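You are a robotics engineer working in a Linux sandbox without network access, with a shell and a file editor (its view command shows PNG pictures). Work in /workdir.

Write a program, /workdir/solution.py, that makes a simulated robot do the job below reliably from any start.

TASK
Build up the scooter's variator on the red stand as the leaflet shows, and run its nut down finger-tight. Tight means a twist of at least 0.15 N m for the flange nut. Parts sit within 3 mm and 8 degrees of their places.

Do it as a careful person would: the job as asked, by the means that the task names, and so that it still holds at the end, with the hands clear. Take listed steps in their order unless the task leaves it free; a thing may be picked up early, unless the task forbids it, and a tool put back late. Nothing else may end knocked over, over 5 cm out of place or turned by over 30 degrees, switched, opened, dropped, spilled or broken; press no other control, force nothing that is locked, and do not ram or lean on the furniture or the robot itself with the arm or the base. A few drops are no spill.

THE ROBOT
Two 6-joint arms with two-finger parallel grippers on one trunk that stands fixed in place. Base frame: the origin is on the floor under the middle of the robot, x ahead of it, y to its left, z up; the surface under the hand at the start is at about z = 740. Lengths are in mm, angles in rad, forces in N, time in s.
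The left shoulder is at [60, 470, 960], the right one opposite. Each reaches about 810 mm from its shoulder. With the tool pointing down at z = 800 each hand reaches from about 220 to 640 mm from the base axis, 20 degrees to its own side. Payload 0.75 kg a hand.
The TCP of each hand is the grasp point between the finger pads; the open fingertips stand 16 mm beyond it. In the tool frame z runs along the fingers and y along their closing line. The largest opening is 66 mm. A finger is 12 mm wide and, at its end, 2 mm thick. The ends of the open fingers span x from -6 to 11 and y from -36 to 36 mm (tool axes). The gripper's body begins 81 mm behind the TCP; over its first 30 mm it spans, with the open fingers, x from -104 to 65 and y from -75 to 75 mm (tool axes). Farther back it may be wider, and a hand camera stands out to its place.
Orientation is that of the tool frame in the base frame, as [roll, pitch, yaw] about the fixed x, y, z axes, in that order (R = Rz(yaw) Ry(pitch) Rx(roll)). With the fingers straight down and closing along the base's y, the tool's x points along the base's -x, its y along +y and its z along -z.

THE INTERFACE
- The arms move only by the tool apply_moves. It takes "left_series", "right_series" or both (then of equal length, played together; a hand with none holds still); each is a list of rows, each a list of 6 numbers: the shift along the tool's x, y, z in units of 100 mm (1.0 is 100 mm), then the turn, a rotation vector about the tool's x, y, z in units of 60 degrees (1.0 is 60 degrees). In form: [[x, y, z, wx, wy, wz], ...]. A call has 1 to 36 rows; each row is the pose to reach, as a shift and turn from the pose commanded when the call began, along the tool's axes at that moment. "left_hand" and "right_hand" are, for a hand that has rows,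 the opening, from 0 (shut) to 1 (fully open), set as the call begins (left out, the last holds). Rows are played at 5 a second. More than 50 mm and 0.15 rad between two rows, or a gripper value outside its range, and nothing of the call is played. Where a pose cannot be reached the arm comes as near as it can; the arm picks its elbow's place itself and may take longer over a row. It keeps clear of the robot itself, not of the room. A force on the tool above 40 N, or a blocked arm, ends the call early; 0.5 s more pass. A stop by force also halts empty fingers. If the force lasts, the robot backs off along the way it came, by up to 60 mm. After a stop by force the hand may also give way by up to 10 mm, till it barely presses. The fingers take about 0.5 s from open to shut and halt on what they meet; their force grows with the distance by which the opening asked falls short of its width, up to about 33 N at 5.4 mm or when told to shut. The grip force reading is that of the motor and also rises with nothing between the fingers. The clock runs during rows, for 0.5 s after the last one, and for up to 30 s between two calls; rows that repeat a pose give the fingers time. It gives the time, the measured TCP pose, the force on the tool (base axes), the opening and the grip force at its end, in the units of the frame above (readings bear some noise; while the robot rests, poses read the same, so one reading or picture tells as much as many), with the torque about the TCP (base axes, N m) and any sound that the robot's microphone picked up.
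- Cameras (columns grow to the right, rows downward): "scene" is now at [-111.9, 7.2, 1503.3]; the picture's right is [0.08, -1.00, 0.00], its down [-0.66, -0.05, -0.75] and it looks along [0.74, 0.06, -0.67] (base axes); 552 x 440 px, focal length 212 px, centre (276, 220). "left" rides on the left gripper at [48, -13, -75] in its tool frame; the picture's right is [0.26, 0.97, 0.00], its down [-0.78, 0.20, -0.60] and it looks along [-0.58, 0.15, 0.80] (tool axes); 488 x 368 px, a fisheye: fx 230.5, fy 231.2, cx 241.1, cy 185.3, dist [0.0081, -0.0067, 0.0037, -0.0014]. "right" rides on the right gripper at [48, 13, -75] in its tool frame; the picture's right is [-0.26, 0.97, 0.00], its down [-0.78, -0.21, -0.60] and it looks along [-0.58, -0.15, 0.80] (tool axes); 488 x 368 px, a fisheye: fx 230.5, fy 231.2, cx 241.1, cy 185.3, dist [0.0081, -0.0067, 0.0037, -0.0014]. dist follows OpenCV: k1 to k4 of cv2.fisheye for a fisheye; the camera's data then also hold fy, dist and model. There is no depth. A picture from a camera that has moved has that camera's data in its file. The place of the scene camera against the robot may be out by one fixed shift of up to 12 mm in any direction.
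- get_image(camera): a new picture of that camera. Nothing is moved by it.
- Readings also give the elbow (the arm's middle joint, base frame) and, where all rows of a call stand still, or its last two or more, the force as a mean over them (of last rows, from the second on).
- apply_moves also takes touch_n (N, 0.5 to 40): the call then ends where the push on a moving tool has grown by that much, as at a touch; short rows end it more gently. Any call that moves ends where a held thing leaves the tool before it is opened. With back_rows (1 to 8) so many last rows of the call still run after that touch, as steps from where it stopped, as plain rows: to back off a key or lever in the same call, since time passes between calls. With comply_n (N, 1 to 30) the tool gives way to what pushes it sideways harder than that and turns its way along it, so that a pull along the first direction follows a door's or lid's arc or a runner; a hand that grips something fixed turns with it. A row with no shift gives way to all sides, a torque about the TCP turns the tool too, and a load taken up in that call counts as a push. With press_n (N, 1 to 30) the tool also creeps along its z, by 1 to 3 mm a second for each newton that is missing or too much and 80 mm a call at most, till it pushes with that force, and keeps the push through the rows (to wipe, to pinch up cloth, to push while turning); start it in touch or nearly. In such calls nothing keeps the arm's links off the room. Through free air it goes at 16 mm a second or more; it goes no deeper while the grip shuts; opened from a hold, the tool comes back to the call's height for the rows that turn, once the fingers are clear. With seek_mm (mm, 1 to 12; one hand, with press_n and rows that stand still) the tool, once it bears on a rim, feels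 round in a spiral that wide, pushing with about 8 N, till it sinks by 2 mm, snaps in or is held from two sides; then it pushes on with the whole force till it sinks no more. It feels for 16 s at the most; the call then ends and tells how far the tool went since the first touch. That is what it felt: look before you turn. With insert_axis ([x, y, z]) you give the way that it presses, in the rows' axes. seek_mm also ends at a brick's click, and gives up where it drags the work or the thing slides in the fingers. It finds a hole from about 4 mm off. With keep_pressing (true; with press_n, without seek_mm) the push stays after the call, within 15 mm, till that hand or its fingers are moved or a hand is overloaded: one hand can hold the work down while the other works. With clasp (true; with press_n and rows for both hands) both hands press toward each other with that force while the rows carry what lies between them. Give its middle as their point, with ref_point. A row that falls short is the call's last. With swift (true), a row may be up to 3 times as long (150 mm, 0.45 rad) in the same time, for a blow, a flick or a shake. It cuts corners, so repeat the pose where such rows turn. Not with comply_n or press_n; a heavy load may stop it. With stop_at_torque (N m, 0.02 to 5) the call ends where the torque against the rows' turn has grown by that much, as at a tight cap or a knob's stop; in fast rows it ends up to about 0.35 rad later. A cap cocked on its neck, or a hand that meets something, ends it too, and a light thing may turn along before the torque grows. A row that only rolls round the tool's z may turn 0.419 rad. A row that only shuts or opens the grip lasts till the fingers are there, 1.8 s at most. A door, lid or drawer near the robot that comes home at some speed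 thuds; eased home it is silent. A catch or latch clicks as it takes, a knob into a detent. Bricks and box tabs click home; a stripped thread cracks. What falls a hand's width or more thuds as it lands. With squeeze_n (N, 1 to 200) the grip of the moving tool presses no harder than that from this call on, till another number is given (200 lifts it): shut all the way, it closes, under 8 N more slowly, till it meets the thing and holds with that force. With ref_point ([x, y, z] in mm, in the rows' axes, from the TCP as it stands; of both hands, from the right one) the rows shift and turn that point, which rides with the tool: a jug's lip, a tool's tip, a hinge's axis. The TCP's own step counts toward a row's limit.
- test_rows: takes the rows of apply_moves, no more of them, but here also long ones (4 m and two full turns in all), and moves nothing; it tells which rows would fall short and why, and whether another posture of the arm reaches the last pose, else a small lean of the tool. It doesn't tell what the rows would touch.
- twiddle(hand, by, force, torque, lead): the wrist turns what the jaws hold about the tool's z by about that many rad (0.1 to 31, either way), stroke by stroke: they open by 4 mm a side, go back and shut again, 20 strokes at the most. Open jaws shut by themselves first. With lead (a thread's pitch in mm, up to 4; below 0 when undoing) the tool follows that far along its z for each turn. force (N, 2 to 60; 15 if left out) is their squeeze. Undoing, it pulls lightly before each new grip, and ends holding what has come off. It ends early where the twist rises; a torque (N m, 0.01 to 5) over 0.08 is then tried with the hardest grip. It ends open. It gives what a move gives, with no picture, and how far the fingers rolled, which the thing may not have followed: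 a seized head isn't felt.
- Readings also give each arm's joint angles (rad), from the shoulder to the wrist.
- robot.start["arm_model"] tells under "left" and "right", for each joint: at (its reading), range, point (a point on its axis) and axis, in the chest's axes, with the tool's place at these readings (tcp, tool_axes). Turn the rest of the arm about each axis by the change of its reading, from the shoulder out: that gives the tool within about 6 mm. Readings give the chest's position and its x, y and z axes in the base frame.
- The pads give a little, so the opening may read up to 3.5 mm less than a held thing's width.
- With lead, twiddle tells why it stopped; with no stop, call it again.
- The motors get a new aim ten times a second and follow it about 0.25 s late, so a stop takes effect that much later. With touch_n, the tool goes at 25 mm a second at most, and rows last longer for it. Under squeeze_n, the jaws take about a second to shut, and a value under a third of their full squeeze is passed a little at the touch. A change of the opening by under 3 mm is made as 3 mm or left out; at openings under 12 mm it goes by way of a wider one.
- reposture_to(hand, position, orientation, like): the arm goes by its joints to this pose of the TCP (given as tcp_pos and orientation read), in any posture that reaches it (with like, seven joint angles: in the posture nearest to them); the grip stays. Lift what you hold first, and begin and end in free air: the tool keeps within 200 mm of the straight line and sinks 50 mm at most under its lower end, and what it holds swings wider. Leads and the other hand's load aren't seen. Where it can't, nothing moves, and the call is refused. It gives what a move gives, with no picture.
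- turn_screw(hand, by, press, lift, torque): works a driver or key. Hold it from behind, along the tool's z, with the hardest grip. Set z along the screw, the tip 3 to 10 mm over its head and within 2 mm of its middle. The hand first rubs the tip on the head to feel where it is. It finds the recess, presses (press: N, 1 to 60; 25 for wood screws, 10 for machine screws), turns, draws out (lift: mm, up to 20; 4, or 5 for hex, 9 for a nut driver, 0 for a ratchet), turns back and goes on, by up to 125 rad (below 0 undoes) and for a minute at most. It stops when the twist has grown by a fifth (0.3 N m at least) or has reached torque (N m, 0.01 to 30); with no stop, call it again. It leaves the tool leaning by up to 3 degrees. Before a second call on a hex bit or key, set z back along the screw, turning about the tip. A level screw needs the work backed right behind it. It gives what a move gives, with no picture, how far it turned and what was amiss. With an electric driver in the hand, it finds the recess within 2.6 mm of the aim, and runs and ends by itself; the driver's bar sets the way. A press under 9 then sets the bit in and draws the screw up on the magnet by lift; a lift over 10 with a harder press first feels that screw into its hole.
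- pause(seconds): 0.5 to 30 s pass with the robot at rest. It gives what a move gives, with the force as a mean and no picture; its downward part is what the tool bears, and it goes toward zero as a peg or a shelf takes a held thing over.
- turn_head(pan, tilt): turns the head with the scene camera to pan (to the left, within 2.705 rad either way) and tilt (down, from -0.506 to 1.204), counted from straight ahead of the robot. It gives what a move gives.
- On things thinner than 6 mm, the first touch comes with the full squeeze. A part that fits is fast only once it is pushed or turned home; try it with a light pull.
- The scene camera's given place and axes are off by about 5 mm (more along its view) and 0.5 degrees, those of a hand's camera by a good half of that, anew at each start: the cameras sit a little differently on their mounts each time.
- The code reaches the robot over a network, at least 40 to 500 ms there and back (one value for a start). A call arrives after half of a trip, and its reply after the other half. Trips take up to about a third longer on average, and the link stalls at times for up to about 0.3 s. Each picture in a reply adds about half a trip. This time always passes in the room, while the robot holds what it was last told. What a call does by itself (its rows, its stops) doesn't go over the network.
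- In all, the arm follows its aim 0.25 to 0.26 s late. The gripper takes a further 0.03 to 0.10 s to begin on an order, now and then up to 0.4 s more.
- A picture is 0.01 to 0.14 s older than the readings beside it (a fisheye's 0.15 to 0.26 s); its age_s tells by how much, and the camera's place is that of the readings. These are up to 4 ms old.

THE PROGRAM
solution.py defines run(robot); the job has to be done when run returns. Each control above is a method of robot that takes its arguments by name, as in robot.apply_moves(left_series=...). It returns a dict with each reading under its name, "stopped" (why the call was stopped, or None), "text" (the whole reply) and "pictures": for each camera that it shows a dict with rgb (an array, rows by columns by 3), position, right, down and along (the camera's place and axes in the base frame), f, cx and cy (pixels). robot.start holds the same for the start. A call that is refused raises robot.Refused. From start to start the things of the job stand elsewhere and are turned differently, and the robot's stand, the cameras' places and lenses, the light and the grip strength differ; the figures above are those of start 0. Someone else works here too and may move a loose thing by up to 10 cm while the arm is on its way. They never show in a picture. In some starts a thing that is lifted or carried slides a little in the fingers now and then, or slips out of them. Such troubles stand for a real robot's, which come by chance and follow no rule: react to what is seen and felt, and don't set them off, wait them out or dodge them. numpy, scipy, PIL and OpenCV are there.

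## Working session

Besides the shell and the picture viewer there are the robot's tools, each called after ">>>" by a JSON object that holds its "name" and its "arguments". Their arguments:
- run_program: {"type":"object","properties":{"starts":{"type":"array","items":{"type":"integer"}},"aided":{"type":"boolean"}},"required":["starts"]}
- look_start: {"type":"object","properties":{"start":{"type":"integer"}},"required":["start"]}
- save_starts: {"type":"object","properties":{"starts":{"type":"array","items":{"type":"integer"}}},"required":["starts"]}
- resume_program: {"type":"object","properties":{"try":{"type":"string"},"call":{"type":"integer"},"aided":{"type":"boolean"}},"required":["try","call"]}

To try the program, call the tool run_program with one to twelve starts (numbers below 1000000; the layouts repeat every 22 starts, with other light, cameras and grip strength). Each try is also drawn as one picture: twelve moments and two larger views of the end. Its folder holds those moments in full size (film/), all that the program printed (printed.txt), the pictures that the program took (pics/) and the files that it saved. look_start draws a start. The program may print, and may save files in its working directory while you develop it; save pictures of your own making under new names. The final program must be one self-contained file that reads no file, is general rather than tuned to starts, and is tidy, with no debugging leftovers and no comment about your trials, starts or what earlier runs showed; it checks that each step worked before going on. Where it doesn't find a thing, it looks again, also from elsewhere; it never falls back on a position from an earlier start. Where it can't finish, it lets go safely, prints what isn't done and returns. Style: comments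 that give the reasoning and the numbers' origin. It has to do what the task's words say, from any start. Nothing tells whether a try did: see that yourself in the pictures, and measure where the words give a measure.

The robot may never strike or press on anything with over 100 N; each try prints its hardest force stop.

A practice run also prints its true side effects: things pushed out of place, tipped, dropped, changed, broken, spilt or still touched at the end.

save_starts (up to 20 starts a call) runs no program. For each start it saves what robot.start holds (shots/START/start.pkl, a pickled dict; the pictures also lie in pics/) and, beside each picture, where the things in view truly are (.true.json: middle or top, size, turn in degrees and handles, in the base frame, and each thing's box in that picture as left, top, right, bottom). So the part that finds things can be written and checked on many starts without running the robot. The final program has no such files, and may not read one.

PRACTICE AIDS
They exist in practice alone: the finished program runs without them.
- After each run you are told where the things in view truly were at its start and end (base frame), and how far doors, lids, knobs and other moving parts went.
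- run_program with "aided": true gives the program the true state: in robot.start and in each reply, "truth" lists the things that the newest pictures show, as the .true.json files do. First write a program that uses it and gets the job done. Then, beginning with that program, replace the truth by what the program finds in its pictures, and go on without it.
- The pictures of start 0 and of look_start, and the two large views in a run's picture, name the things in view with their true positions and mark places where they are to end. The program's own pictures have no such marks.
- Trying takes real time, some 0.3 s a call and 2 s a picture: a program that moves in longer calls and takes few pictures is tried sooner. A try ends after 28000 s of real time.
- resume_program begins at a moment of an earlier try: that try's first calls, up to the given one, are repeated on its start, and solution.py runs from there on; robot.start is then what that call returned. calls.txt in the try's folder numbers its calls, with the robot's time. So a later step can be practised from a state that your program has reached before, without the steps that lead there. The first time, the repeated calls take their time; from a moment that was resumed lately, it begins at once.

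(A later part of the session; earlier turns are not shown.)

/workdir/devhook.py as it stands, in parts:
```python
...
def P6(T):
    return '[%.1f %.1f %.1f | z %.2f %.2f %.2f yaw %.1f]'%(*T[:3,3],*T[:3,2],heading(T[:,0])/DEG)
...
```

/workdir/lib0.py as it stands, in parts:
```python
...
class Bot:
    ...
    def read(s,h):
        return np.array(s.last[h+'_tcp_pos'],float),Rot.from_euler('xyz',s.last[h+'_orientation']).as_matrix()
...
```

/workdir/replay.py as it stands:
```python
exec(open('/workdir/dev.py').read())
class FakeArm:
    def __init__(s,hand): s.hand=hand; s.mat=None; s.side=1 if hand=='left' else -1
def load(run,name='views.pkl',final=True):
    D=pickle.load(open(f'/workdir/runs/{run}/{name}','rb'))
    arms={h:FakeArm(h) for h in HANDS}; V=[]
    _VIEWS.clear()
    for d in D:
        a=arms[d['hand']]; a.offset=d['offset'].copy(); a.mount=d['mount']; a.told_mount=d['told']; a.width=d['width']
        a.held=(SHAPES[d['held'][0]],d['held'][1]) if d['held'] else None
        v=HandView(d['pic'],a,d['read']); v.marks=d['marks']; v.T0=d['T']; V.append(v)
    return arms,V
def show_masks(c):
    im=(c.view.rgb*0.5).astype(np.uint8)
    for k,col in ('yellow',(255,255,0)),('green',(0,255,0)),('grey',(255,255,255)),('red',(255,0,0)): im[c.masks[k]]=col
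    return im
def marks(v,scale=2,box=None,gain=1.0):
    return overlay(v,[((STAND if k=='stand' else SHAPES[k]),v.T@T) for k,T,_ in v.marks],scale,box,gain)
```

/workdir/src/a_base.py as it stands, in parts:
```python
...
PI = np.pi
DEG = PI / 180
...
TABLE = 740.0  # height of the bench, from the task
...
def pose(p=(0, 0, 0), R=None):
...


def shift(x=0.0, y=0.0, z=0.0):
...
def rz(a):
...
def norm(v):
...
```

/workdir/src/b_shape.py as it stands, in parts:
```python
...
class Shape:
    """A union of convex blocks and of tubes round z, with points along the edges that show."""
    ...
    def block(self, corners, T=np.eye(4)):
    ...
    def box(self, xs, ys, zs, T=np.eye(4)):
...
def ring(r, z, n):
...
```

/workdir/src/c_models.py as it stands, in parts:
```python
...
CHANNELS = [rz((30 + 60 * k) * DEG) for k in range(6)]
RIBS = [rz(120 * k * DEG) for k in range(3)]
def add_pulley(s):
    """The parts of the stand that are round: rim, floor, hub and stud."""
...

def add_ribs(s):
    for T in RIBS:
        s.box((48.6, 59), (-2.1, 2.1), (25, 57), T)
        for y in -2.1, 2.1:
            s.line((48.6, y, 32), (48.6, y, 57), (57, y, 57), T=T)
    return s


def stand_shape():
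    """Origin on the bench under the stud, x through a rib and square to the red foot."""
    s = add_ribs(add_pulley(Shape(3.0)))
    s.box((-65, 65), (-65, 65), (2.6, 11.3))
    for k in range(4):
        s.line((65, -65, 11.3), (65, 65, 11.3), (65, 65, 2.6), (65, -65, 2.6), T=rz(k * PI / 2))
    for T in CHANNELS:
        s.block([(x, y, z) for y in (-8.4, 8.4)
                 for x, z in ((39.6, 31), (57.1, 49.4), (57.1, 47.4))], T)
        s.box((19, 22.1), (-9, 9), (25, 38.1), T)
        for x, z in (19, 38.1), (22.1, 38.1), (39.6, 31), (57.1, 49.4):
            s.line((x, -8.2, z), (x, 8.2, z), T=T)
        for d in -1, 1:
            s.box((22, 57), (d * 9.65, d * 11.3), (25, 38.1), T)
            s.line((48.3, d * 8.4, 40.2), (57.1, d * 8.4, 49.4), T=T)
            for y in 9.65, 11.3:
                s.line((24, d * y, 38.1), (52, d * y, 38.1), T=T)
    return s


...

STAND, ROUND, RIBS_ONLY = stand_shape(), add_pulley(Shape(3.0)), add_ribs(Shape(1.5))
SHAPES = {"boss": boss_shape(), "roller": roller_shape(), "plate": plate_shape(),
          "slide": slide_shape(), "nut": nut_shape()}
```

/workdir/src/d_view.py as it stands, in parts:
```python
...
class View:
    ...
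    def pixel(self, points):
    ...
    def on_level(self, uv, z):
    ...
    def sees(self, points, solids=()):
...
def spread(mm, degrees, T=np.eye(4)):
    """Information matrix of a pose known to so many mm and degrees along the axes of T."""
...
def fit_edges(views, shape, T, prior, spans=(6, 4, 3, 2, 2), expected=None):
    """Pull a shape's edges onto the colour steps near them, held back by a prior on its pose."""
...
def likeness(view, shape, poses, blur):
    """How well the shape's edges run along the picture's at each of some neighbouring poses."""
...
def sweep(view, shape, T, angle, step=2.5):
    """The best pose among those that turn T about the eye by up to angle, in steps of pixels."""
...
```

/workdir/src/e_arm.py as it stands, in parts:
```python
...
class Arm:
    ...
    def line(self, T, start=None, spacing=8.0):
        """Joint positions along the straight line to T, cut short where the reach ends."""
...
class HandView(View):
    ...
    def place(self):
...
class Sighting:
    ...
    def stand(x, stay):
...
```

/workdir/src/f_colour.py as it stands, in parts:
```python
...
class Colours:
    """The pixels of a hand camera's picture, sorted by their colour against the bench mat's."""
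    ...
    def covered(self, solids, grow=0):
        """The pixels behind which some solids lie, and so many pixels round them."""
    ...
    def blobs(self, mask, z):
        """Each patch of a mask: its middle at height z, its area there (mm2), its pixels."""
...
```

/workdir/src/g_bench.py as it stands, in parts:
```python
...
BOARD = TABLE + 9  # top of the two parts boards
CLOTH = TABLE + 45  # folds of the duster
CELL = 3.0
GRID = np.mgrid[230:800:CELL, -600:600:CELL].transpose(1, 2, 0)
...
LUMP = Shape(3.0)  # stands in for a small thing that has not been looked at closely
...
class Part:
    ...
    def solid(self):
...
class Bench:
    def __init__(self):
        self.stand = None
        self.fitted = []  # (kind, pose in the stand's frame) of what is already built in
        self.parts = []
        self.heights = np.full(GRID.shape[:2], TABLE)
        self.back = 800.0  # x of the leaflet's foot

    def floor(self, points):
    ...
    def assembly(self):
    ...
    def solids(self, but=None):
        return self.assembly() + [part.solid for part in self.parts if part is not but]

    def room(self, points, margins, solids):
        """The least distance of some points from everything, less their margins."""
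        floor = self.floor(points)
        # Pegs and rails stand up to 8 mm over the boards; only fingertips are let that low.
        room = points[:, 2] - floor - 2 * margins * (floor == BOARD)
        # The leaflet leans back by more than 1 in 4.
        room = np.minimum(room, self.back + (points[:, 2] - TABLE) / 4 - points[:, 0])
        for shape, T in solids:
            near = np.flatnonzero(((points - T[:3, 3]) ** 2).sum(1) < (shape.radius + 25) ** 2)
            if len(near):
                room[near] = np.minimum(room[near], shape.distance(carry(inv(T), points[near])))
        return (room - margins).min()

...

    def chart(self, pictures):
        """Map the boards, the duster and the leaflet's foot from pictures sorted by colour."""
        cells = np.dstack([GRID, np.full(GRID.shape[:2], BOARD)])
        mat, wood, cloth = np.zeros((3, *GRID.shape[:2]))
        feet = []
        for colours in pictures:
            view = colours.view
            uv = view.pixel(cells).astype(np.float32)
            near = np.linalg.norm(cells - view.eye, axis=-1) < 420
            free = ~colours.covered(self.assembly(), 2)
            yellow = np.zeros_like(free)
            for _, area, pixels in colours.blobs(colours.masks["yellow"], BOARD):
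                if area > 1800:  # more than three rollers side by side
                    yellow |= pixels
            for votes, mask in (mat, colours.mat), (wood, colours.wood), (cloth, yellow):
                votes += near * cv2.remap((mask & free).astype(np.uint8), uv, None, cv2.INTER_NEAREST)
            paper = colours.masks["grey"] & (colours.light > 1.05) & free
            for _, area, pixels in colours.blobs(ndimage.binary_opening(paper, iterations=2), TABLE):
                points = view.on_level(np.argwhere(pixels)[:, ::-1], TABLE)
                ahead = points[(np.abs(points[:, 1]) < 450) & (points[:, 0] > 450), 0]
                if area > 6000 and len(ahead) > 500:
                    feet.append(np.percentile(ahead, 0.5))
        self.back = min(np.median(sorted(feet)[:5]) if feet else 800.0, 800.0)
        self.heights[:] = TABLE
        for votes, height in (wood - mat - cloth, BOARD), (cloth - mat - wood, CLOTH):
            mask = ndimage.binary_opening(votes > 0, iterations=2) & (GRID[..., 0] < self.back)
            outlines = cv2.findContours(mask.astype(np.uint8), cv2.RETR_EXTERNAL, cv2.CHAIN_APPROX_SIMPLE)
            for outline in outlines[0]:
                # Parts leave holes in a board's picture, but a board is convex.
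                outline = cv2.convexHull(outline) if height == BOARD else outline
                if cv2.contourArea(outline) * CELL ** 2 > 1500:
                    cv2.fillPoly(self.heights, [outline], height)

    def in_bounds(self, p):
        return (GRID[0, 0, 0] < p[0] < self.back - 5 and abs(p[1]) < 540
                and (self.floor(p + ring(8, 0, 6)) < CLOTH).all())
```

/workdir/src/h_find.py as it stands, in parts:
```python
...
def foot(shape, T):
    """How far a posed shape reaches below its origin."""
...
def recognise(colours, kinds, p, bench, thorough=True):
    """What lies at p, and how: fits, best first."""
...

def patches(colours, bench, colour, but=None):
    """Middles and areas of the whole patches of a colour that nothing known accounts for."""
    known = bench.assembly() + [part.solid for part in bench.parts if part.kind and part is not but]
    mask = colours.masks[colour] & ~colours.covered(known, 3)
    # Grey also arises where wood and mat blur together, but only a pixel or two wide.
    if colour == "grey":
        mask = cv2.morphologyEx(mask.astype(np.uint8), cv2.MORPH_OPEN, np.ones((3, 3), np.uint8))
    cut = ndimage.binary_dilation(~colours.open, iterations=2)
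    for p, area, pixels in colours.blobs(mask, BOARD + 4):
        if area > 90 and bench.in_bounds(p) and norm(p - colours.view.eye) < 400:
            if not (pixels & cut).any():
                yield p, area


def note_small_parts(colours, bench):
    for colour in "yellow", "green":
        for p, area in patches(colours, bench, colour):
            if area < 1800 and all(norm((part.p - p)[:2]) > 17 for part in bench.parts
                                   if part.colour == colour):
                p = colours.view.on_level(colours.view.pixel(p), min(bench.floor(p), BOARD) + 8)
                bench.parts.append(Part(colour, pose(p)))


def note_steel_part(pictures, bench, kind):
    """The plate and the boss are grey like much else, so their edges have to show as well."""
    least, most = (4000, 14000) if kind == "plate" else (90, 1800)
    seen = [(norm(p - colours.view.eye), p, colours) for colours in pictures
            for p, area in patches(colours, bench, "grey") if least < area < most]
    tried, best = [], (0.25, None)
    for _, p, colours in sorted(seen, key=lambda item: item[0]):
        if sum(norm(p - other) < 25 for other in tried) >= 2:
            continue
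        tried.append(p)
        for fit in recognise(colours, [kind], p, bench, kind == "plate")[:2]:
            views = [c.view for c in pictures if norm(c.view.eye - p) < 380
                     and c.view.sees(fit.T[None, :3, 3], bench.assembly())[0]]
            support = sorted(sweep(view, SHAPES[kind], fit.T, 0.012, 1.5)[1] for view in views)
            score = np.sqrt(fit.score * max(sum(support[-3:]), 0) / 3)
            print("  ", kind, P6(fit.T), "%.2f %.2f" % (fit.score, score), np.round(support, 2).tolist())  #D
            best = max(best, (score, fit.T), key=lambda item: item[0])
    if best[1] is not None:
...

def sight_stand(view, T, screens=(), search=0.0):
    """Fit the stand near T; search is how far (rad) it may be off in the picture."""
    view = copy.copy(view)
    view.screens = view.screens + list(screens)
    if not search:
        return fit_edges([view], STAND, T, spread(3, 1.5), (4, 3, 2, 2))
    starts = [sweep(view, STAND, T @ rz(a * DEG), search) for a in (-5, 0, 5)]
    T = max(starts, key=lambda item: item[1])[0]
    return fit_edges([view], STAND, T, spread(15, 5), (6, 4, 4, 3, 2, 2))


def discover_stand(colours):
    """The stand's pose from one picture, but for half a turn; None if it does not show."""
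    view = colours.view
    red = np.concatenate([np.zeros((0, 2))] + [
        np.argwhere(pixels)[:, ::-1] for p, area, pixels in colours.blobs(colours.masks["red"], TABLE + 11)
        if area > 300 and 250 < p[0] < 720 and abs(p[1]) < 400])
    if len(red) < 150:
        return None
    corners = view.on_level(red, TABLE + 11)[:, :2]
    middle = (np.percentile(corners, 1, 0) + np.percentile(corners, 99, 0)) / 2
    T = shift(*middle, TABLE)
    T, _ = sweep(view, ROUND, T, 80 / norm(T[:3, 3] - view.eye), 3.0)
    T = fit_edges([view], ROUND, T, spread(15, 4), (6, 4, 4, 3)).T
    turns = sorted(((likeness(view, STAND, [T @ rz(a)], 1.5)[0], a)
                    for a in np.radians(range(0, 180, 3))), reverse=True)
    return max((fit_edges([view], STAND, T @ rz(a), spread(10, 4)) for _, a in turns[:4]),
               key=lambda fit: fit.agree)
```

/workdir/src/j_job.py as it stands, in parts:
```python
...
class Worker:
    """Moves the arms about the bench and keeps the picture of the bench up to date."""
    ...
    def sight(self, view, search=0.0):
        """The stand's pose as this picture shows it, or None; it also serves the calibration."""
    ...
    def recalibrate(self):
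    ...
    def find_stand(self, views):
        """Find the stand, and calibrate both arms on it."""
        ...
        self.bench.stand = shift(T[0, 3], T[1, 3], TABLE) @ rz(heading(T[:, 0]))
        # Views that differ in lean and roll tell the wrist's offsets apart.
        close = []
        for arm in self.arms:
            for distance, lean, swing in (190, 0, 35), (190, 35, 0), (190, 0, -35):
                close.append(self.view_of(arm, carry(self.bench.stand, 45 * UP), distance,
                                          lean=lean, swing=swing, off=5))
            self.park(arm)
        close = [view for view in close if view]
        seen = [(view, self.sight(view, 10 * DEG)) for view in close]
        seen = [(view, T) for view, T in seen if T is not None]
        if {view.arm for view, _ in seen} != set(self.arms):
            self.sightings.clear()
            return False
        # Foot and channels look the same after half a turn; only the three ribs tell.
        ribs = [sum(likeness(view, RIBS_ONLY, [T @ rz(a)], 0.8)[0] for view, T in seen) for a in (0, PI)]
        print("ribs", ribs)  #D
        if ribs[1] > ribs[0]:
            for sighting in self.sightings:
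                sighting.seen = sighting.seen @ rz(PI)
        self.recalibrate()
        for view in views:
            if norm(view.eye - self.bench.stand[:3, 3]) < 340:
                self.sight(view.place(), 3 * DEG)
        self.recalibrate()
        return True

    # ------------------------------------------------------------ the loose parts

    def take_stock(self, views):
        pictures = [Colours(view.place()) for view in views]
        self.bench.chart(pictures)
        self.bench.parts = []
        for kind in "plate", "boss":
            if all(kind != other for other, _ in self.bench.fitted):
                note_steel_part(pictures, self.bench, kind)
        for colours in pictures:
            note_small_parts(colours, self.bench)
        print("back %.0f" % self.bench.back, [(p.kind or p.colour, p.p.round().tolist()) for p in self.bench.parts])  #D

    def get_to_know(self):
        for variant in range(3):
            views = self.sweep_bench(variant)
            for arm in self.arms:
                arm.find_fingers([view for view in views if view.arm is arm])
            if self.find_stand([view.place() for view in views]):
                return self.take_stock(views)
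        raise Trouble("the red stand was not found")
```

View /tmp/m.png

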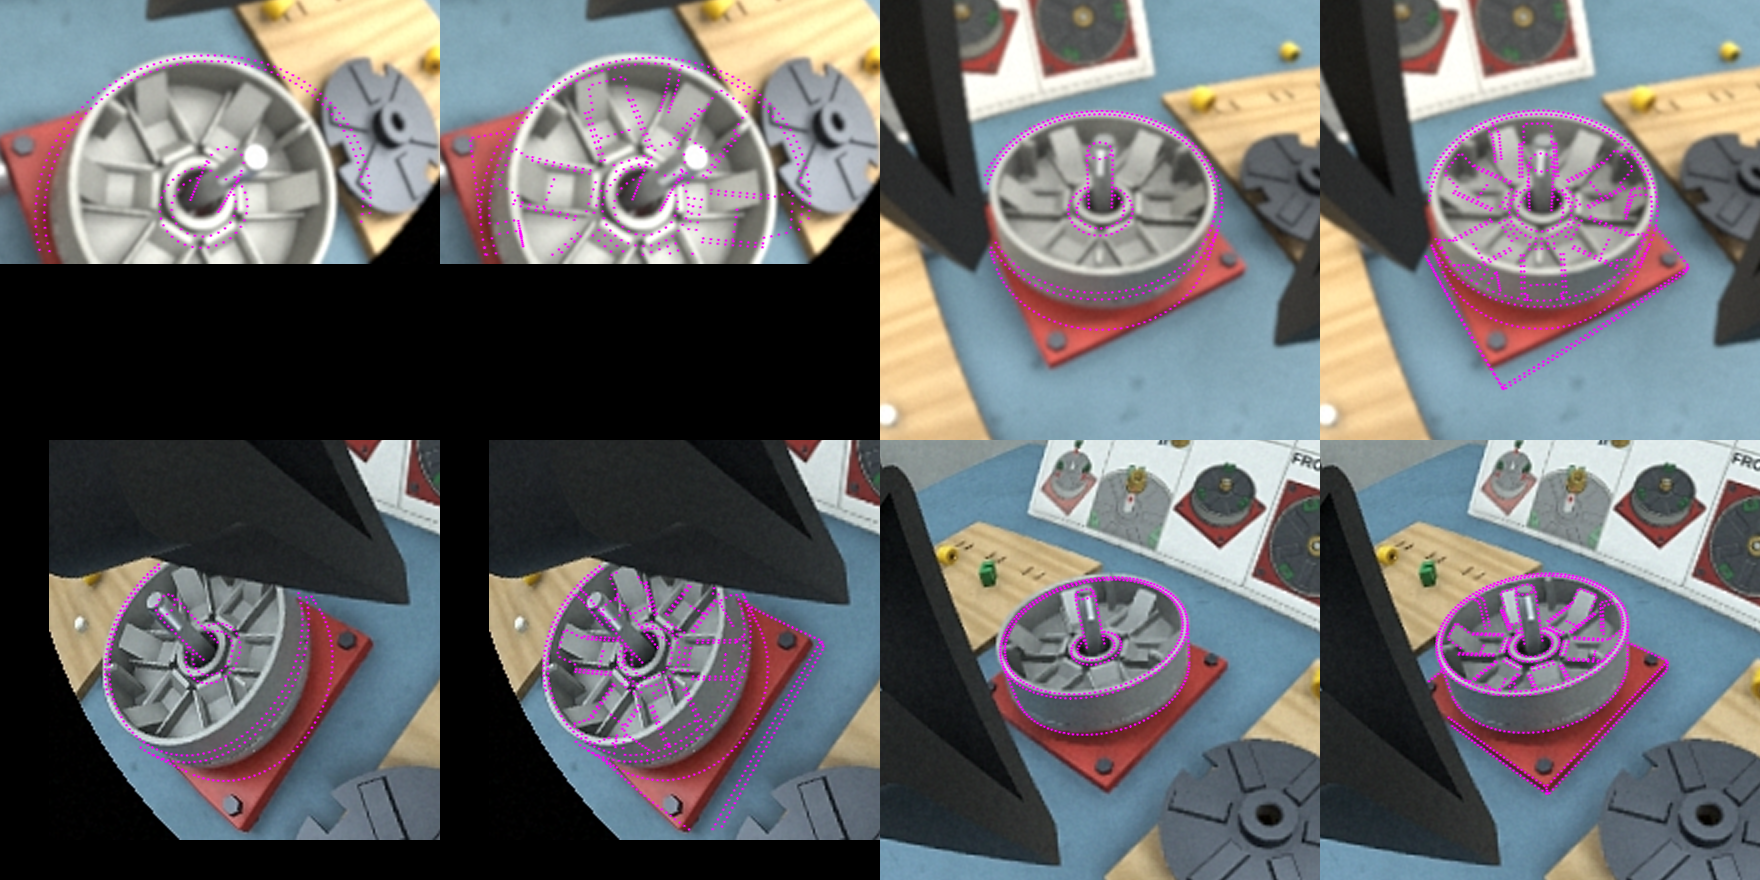

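```bash
cd /workdir && python3 - <<'EOF'
import re
s=open('src/h_find.py').read()
old=s[s.index("    T = shift(*middle, TABLE)\n"):s.index("    turns = sorted(((likeness(view, STAND")]
new='''    T = shift(*middle, TABLE)
    # Before the arm is calibrated, the bench may seem over a centimetre higher or lower.
    for step, blur in (6, 2.5), (2, 1.2):
        grid = np.mgrid[-13:14, -13:14, -2:3].reshape(3, -1).T * [step, step, 0.8 * step + 2]
        poses = [shift(*d) @ T for d in grid]
        T = poses[likeness(view, ROUND, poses, blur).argmax()]
    T = fit_edges([view], ROUND, T, spread(10, 3), (4, 4, 3, 3)).T
'''
s=s.replace(old,new)
s=s.replace('''    starts = [sweep(view, STAND, T @ rz(a * DEG), search) for a in (-5, 0, 5)]
    T = max(starts, key=lambda item: item[1])[0]
    return fit_edges([view], STAND, T, spread(15, 5), (6, 4, 4, 3, 2, 2))
''','''    away = T[:3, 3] - view.eye
    starts = [sweep(view, STAND, pose(farther * search * away) @ T @ rz(a * search), search)
              for a in (-0.5, 0, 0.5) for farther in (-0.3, 0, 0.3)]
    starts.sort(key=lambda item: -item[1])
    return max((fit_edges([view], STAND, T, spread(15, 5), (6, 4, 4, 3, 3, 2, 2, 2))
                for _, T in starts[:3]), key=lambda fit: fit.agree)
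''')
open('src/h_find.py','w').write(s)
EOF
cat > t20.py <<'EOF'
exec(open('/workdir/replay.py').read())
arms,V=load('011_start23')
keep={h:a.offset for h,a in arms.items()}
for a in arms.values(): a.offset=a.offset*0
for k in range(14):
    v=V[k].place(); c=Colours(v)
    t=time.time(); F=discover_stand(c)
    if F: print(k,P6(F.T),'%.2f'%F.agree,F.count,'%.1fs'%(time.time()-t), 'true', P6(v.T@v.marks[0][1]) if v.marks else '')
S=shift(539.7,49.3,740)@rz(-94*DEG)
for k in range(8,14):
    t=time.time();f=sight_stand(V[k],S,(),10*DEG); print(k,P6(f.T),'%.2f'%f.agree,'%.1fs'%(time.time()-t))
for h,a in arms.items(): a.offset=keep[h]
b=Bench(); b.stand=shift(531.5,41.9,740)@rz(-90.7*DEG)
for v in V:
    colours=Colours(v.place()); free = ~colours.covered(b.assembly(), 2)
    paper = colours.masks["grey"] & (colours.light > 1.05) & free
    for _, area, pixels in colours.blobs(ndimage.binary_opening(paper, iterations=2), TABLE):
        points = v.on_level(np.argwhere(pixels)[:, ::-1], TABLE)
        ahead = points[(np.abs(points[:, 1]) < 450) & (points[:, 0] > 450)]
        if area > 6000 and len(ahead) > 500: print(v.index,int(area),len(ahead),np.percentile(ahead[:,0], 0.5),ahead[ahead[:,0].argmin()])
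EOF
python3 t20.py; python3 - <<'EOF'
import json
for s in (23,0,5,9):
  for t in json.load(open(f'/workdir/shots/{s}/pics/000_scene.true.json'))['things']:
    if 'leaf' in t['name'] or 'sheet' in t['name']: print(t)
EOF
```

```text
1 [523.7 112.0 725.5 | z 0.04 0.02 1.00 yaw 8.0] 0.29 370 0.7s true 
2 [533.9 52.9 732.1 | z -0.02 -0.05 1.00 yaw 89.7] 0.72 679 0.7s true [533.9 52.9 732.1 | z -0.02 -0.05 1.00 yaw -90.3]
3 [537.6 52.4 737.7 | z -0.03 -0.05 1.00 yaw 88.9] 0.70 929 0.8s true [537.0 52.1 738.7 | z -0.03 -0.04 1.00 yaw -91.3]
5 [562.8 76.0 737.0 | z -0.02 0.02 1.00 yaw 176.1] 0.97 37 0.3s true 
6 [540.1 59.5 750.9 | z 0.00 -0.05 1.00 yaw 86.5] 0.85 753 0.8s true [540.1 59.4 750.9 | z 0.00 -0.05 1.00 yaw -93.5]
7 [539.7 49.3 747.2 | z 0.00 -0.04 1.00 yaw 86.0] 0.81 903 0.7s true [539.7 49.3 747.2 | z 0.00 -0.04 1.00 yaw -94.0]
8 [537.6 51.6 739.8 | z -0.03 -0.04 1.00 yaw 29.7] 0.73 737 0.8s true [537.5 51.7 740.0 | z -0.03 -0.04 1.00 yaw 89.8]
9 [530.1 45.9 735.5 | z -0.01 -0.03 1.00 yaw 148.0] 0.73 719 0.8s true [530.1 45.9 735.5 | z -0.01 -0.03 1.00 yaw 88.0]
10 [532.7 53.0 733.9 | z -0.01 -0.05 1.00 yaw 29.4] 0.77 681 0.7s true [532.8 53.2 734.1 | z -0.01 -0.05 1.00 yaw 89.5]
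11 [701.7 73.9 747.7 | z 0.00 -0.04 1.00 yaw 27.7] 0.34 772 0.7s true [529.6 54.0 748.0 | z 0.03 -0.04 1.00 yaw 86.5]
12 [529.4 54.5 746.6 | z 0.02 -0.05 1.00 yaw 26.5] 0.83 780 0.8s true [530.3 55.0 745.6 | z 0.01 -0.06 1.00 yaw 86.6]
13 [692.0 -14.1 729.4 | z 0.01 0.02 1.00 yaw 42.8] 0.35 845 0.7s true [528.3 55.0 739.7 | z 0.04 -0.03 1.00 yaw 86.5]Traceback (most recent call last):
  File "/workdir/t20.py", line 11, in <module>
    t=time.time();f=sight_stand(V[k],S,(),10*DEG); print(k,P6(f.T),'%.2f'%f.agree,'%.1fs'%(time.time()-t))
                    ~~~~~~~~~~~^^^^^^^^^^^^^^^^^^
  File "/workdir/src/h_find.py", line 164, in sight_stand
    return max((fit_edges([view], STAND, T, spread(15, 5), (6, 4, 4, 3, 3, 2, 2, 2))
                for _, T in starts[:3]), key=lambda fit: fit.agree)
  File "/workdir/src/h_find.py", line 164, in <genexpr>
    return max((fit_edges([view], STAND, T, spread(15, 5), (6, 4, 4, 3, 3, 2, 2, 2))
                ~~~~~~~~~^^^^^^^^^^^^^^^^^^^^^^^^^^^^^^^^^^^^^^^^^^^^^^^^^^^^^^^^^^^
  File "/workdir/src/d_view.py", line 145, in fit_edges
    shown = [view.edges(shape, T) for view in views]
             ~~~~~~~~~~^^^^^^^^^^
  File "/workdir/src/d_view.py", line 68, in edges
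    points, tangents = shape.edges(carry(inv(T), self.eye))
                                         ~~~^^^
  File "/workdir/src/a_base.py", line 62, in inv
    return pose(-T[:3, :3].T @ T[:3, 3], T[:3, :3].T)
                 ~^^^^^^^^
IndexError: invalid index to scalar variable.
```

```bash
cd /workdir && python3 - <<'EOF'
s=open('src/h_find.py').read()
s=s.replace("    starts.sort(key=lambda item: -item[1])\n    return max((fit_edges([view], STAND, T, spread(15, 5), (6, 4, 4, 3, 3, 2, 2, 2))\n                for _, T in starts[:3])","    starts.sort(key=lambda item: -item[1])\n    return max((fit_edges([view], STAND, T, spread(15, 5), (6, 4, 4, 3, 3, 2, 2, 2))\n                for T, _ in starts[:3])")
open('src/h_find.py','w').write(s)
s=open('src/c_models.py').read()
old=s[s.index("def add_ribs(s):"):s.index("    for T in CHANNELS:\n        s.block([(x, y, z) for y in (-8.4")]
new='''def add_marks(s):
    """The three ribs and the square foot: all else looks the same every 60 degrees."""
    for T in RIBS:
        s.box((48.6, 59), (-2.1, 2.1), (25, 57), T)
        for y in -2.1, 2.1:
            s.line((48.6, y, 32), (48.6, y, 57), (57, y, 57), T=T)
    s.box((-65, 65), (-65, 65), (2.6, 11.3))
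    for k in range(4):
        s.line((65, -65, 11.3), (65, 65, 11.3), (65, 65, 2.6), (65, -65, 2.6), T=rz(k * PI / 2))
    return s


def stand_shape():
    """Origin on the bench under the stud, x through a rib and square to the red foot."""
    s = add_marks(add_pulley(Shape(3.0)))
'''
s=s.replace(old,new)
s=s.replace("STAND, ROUND, RIBS_ONLY = stand_shape(), add_pulley(Shape(3.0)), add_ribs(Shape(1.5))\n","STAND, ROUND, MARKS = stand_shape(), add_pulley(Shape(3.0)), add_marks(Shape(1.5))\nMARKS.tubes = ROUND.tubes\n")
open('src/c_models.py','w').write(s)
EOF
cat >> t20.py <<'EOF'
for v in V:
    if v.marks: print(v.index,np.array([likeness(v,MARKS,[v.T@v.marks[0][1]@rz(k*PI/3+(PI if v.index>7 else 0))],0.8)[0] for k in range(6)]))
EOF
sed -i 's/^for k in range(14):/for k in ():/' t20.py; python3 t20.py
```

```text
8 [532.2 42.2 740.1 | z 0.00 -0.00 1.00 yaw -90.6] 0.76 0.9s
9 [531.4 41.2 739.4 | z 0.00 0.00 1.00 yaw -90.7] 0.75 0.8s
10 [531.3 41.6 739.6 | z 0.00 0.00 1.00 yaw -90.8] 0.79 0.7s
11 [530.3 42.4 739.7 | z 0.00 -0.00 1.00 yaw -90.7] 0.86 0.7s
12 [530.8 42.0 740.7 | z -0.00 -0.00 1.00 yaw -90.6] 0.85 0.7s
13 [530.9 42.0 741.7 | z 0.00 -0.00 1.00 yaw -90.6] 0.85 0.7s
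0 244101 11325 695.3896351622019 [688.44  91.47 740.  ]
1 173791 17632 700.9337908678939 [697.35 245.56 740.  ]
2 261548 23636 688.9815316693196 [683.49 -31.92 740.  ]
3 221809 5840 687.2565888953801 [681.96 -89.8  740.  ]
4 231268 8422 694.1205390083887 [682.95 -55.18 740.  ]
5 262589 14375 970.5257157882724 [ 963.62 -357.54  740.  ]
6 353744 14505 685.5664206210619 [681.92 -86.45 740.  ]
7 7282 1827 688.7330802330255 [686.75 -78.78 740.  ]
7 125396 3635 826.7656474343712 [795.26 416.1  740.  ]
8 635625 15316 691.405947748331 [686.58 -33.22 740.  ]
9 28531176 12722 687.5864249628595 [681.3 -93.3 740. ]
10 488381 12572 685.0900565805512 [681.02 -83.92 740.  ]
11 26388 8493 685.8883432101089 [683.74 -55.02 740.  ]
12 102841949 9831 689.3745378950487 [685.65 -91.83 740.  ]
13 21881213485 9300 693.5259038480871 [689.32 -93.26 740.  ]
2 [ 0.67 -0.03  0.31  0.28  0.24 -0.  ]
3 [ 0.68  0.03  0.11  0.59  0.2  -0.03]
6 [0.75 0.   0.21 0.61 0.15 0.06]
7 [ 0.64  0.02  0.09  0.54  0.16 -0.01]
8 [ 0.47 -0.2   0.35 -0.11  0.21 -0.09]
9 [ 0.65 -0.14  0.29  0.3   0.43 -0.15]
10 [ 0.63 -0.24  0.46  0.04  0.29 -0.28]
11 [ 0.53 -0.01  0.1   0.23  0.31 -0.13]
12 [ 0.68 -0.09  0.39  0.45  0.28 -0.06]
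13 [ 0.43 -0.06  0.24  0.    0.19 -0.12]
```

```bash
cd /workdir && python3 - <<'EOF'
s=open('src/g_bench.py').read()
s=s.replace("        self.back = 800.0  # x of the leaflet's foot\n","        self.fixtures = []  # the leaflet, once it is seen\n")
s=s.replace("        return self.assembly() + [part.solid for part in self.parts if part is not but]\n","        return self.fixtures + self.assembly() + [p.solid for p in self.parts if p is not but]\n")
s=s.replace("""        # The leaflet leans back by more than 1 in 4.
        room = np.minimum(room, self.back + (points[:, 2] - TABLE) / 4 - points[:, 0])
""","")
old=s[s.index("    def chart(self, pictures):"):]
new='''    def chart(self, pictures):
        """Map the boards and the duster from pictures sorted by colour."""
        cells = np.dstack([GRID, np.full(GRID.shape[:2], BOARD)])
        mat, wood, cloth = np.zeros((3, *GRID.shape[:2]))
        for colours in pictures:
            view = colours.view
            uv = view.pixel(cells).astype(np.float32)
            near = np.linalg.norm(cells - view.eye, axis=-1) < 420
            free = ~colours.covered(self.fixtures + self.assembly(), 2)
            yellow = np.zeros_like(free)
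            for _, area, pixels in colours.blobs(colours.masks["yellow"], BOARD):
                if area > 1800:  # more than three rollers side by side
                    yellow |= pixels
            for votes, mask in (mat, colours.mat), (wood, colours.wood), (cloth, yellow):
                votes += near * cv2.remap((mask & free).astype(np.uint8), uv, None, cv2.INTER_NEAREST)
        self.heights[:] = TABLE
        for votes, height in (wood - mat - cloth, BOARD), (cloth - mat - wood, CLOTH):
            mask = ndimage.binary_opening(votes > 0, iterations=2).astype(np.uint8)
            for outline in cv2.findContours(mask, cv2.RETR_EXTERNAL, cv2.CHAIN_APPROX_SIMPLE)[0]:
                # Parts leave holes in a board's picture, but a board is convex.
                outline = cv2.convexHull(outline) if height == BOARD else outline
                if cv2.contourArea(outline) * CELL ** 2 > 1500:
                    cv2.fillPoly(self.heights, [outline], height)

    def find_leaflet(self, pictures):
        """The leaflet stands on the front edge of the one large pale patch behind the stand."""
        edge = []
        for colours in pictures:
            paper = colours.masks["grey"] & (colours.light > 1.0) & ~colours.covered(self.assembly(), 3)
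            for _, area, pixels in colours.blobs(ndimage.binary_opening(paper, iterations=2), TABLE):
                x, y, _ = colours.view.on_level(np.argwhere(pixels)[:, ::-1], TABLE).T
                for strip in range(-450, 450, 10):
                    near = x[(np.abs(y - strip) < 5) & (x > 560) & (x < 850)]
                    if area > 20000 and len(near) > 5:
                        edge.append((near.min(), strip))
        if len(edge) > 20:
            x, y = np.array(edge).T
            front = np.percentile(x, 8)
            ends = np.percentile(y[x < front + 40], [1, 99]) + [-12, 12]
            leaflet = Shape(3.0)  # it leans back by more than 1 in 4
            leaflet.block([(x, y, z) for y in ends for x, z in ((0, 0), (75, 300), (150, 0))])
            self.fixtures = [(leaflet, shift(front, 0, TABLE))]
            print("leaflet", front, ends)  #D

    def in_bounds(self, p):
        return (GRID[0, 0, 0] < p[0] < 780 and abs(p[1]) < 540
                and (self.floor(p + ring(8, 0, 6)) < CLOTH).all())
'''
s=s.replace(old,new)
open('src/g_bench.py','w').write(s)

s=open('src/h_find.py').read()
old=s[s.index("def patches("):s.index("def sight_stand(")]
new='''def patches(colours, bench, colour, but=None):
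    """The patches of a colour that nothing known accounts for: middle, area, and if it is whole."""
    known = [solid for solid in bench.solids(but) if solid[0] is not LUMP]
    mask = colours.masks[colour] & ~colours.covered(known, 3)
    # Grey also arises where wood and mat blur together, but only a pixel or two wide.
    if colour == "grey":
        mask = cv2.morphologyEx(mask.astype(np.uint8), cv2.MORPH_OPEN, np.ones((3, 3), np.uint8))
    cut = ndimage.binary_dilation(~colours.open, iterations=2)
    for p, area, pixels in colours.blobs(mask, BOARD + 4):
        if area > 90 and bench.in_bounds(p) and norm(p - colours.view.eye) < 400:
            yield p, area, not (pixels & cut).any()


def note_small_parts(colours, bench):
    for colour in "yellow", "green":
        for p, area, whole in patches(colours, bench, colour):
            p = colours.view.on_level(colours.view.pixel(p), min(bench.floor(p), BOARD) + 8)
            if whole and area < 1800 and all(norm((part.p - p)[:2]) > 17 for part in bench.parts
                                             if part.colour == colour):
                bench.parts.append(Part(colour, pose(p)))


def note_steel_part(pictures, bench, kind):
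    """The plate and the boss are grey like much else, so their edges have to show as well."""
    least, most = (3000, 14000) if kind == "plate" else (90, 1800)
    seen = [(norm(p - colours.view.eye) + 150 * (not whole), p, colours) for colours in pictures
            for p, area, whole in patches(colours, bench, "grey") if least < area < most]
    tried, best = [], (0.25, None)
    for _, p, colours in sorted(seen, key=lambda item: item[0]):
        if sum(norm(p - other) < 25 for other in tried) >= 2 or best[0] > 0.55:
            continue
        tried.append(p)
        for fit in recognise(colours, [kind], p, bench, kind == "plate")[:2]:
            views = [c.view for c in pictures if norm(c.view.eye - p) < 380
                     and c.view.sees(fit.T[None, :3, 3], bench.assembly())[0]]
            support = sorted(sweep(view, SHAPES[kind], fit.T, 0.012, 1.5)[1] for view in views)
            score = np.sqrt(fit.score * max(sum(support[-3:]), 0) / 3)
            print("  ", kind, P6(fit.T), "%.2f %.2f" % (fit.score, score), np.round(support, 2).tolist())  #D
            best = max(best, (score, fit.T), key=lambda item: item[0])
    if best[1] is not None:
        bench.parts.append(Part("grey", best[1], kind))


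'''
s=s.replace(old,new)
open('src/h_find.py','w').write(s)

s=open('src/j_job.py').read()
old=s[s.index("        # Foot and channels look the same after half a turn"):s.index("    # ------------------------------------------------------------ the loose parts")]
new='''        marks = [sum(likeness(view, MARKS, [T @ rz(k * PI / 3)], 0.8)[0] for view, T in seen)
                 for k in range(6)]
        print("marks", np.array(marks))  #D
        for sighting in self.sightings:
            sighting.seen = sighting.seen @ rz(np.argmax(marks) * PI / 3)
        self.recalibrate()
        # With the cameras placed better, the fits are made anew, and in the wide views too.
        self.sightings.clear()
        for view in close + views:
            if norm(view.eye - self.bench.stand[:3, 3]) < 340:
                self.sight(view.place(), 3 * DEG)
        self.recalibrate()
        return True

'''
s=s.replace(old,new)
s=s.replace("        self.bench.chart(pictures)\n","        if not self.bench.fixtures:\n            self.bench.find_leaflet(pictures)\n        self.bench.chart(pictures)\n")
s=s.replace('''        print("back %.0f" % self.bench.back, [(p''','''        print([(p''')
s=s.replace("                return self.take_stock(views)\n","                return self.take_stock(views + self.close_views)\n")
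s=s.replace("        close = [view for view in close if view]\n","        close = self.close_views = [view for view in close if view]\n")
open('src/j_job.py','w').write(s)
EOF
cat > t21.py <<'EOF'
exec(open('/workdir/replay.py').read())
arms,V=load('011_start23')
w=Worker.__new__(Worker); w.arms=list(arms.values()); w.bench=Bench(); w.sightings=[]; w.stay=0
for a in w.arms: a.offset=a.offset*0
close=iter(V[8:14]); w.view_of=lambda *a,**k: next(close).place(); w.park=lambda a:None
t=time.time(); w.find_stand([v.place() for v in V[:8]]); print(time.time()-t)
t=time.time(); w.take_stock(V); print(time.time()-t, P6(w.bench.stand))
cv2.imwrite('/tmp/m.png',np.clip((w.bench.heights-740)*12,0,255).astype(np.uint8)[::-1,::-1])
EOF
python3 t21.py | cut -c1-400
```

```text
discover [(np.float32(0.15), '[523.7 112.0 725.5 | z 0.04 0.02 1.00 yaw 8.0]'), (np.float32(0.7), '[533.9 52.9 732.1 | z -0.02 -0.05 1.00 yaw 89.7]'), (np.float32(0.7), '[537.6 52.4 737.7 | z -0.03 -0.05 1.00 yaw 88.9]'), (np.float32(0.05), '[562.8 76.0 737.0 | z -0.02 0.02 1.00 yaw 176.1]'), (np.float32(0.85), '[540.1 59.5 750.9 | z 0.00 -0.05 1.00 yaw 86.5]'), (np.float32(0.81), '[539.7 49.3 747
  stand in 8 left 0.72 707 (-2.6 -7.9 -0.1 | 2.3 -1.7 3.2)
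  stand in 9 left 0.49 796 (-8.2 -20.8 -11.8 | -2.7 1.9 0.7)
  stand in 10 left 0.75 698 (-7.3 -6.4 -5.9 | 2.7 -0.9 2.9)
  stand in 11 right 0.83 763 (-10.5 -5.5 8.0 | 2.3 1.9 -0.0)
  stand in 12 right 0.82 851 (-10.6 -4.8 6.5 | 3.3 1.4 0.0)
  stand in 13 right 0.79 682 (-13.2 -3.6 3.1 | 3.9 1.2 0.7)
marks [ 0.65  1.39 -0.67  2.94 -0.59  1.7 ]
calibrated [ 0.88 -0.11  0.24 -3.44 -0.77 -0.05  0.05  0.2   0.17 -1.74  0.99 -3.26] rms 1.57 5
  stand in 8 left 0.76 715 (1.3 -0.3 -1.3 | -0.4 0.4 0.7)
  stand in 9 left 0.74 777 (0.6 -1.1 -1.5 | -0.8 0.9 0.5)
  stand in 10 left 0.80 699 (-0.4 -0.8 -1.2 | -0.4 0.7 0.4)
  stand in 11 right 0.85 789 (-0.4 1.1 -1.7 | -0.1 -0.0 -0.1)
  stand in 12 right 0.85 849 (0.7 0.6 -0.8 | -0.1 -0.1 -0.2)
  stand in 13 right 0.85 676 (1.2 -0.1 0.6 | -0.3 0.1 -0.4)
  stand in 2 left 0.78 658 (1.7 -1.9 -1.1 | -0.5 0.4 0.6)
  stand in 3 left 0.72 953 (2.0 2.4 -2.3 | -0.3 0.0 0.5)
  stand in 6 right 0.87 769 (-0.0 0.3 -2.3 | -0.1 0.1 -0.3)
  stand in 7 right 0.82 900 (1.1 1.8 -1.1 | -0.0 -0.0 -0.2)
calibrated [ 0.72 -0.19  0.16 -3.18 -0.76  1.05 -0.09 -0.14  0.75 -1.6   0.59 -3.1 ] rms 0.76 10
8.954545974731445
leaflet 684.7875119412001 [-131.  362.]
   plate [492.1 -103.9 767.4 | z 0.00 0.01 1.00 yaw 78.4] 0.67 0.62 [0.37, 0.45, 0.49, 0.53, 0.58, 0.58]
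   plate [492.4 -105.1 766.5 | z -0.00 0.01 1.00 yaw 91.6] 0.43 0.40 [0.26, 0.33, 0.34, 0.35, 0.36, 0.38]
   boss [577.2 129.3 750.5 | z 0.06 -1.00 0.02 yaw 47.8] 0.76 0.67 [0.35, 0.48, 0.61, 0.67]
   boss [592.4 138.2 760.0 | z -1.00 -0.04 -0.09 yaw -161.1] 0.43 0.34 [0.08, 0.13, 0.2, 0.29, 0.29]
[('plate', [492.0, -104.0, 767.0]), ('boss', [577.0, 129.0, 751.0]), ('yellow', [420.0, 353.0, 748.0]), ('yellow', [511.0, 231.0, 757.0]), ('yellow', [567.0, 305.0, 757.0]), ('green', [528.0, 389.0, 748.0]), ('green', [526.0, 319.0, 757.0]), ('green', [569.0, 221.0, 757.0]), ('yellow', [610.0, -95.0, 757.0]), ('yellow', [578.0, -280.0, 757.0]), ('yellow', [658.0, -257.0, 748.0]), ('yellow', [502.0
3.4790215492248535 [531.4 41.3 740.0 | z 0.00 0.00 1.00 yaw -90.6]
```

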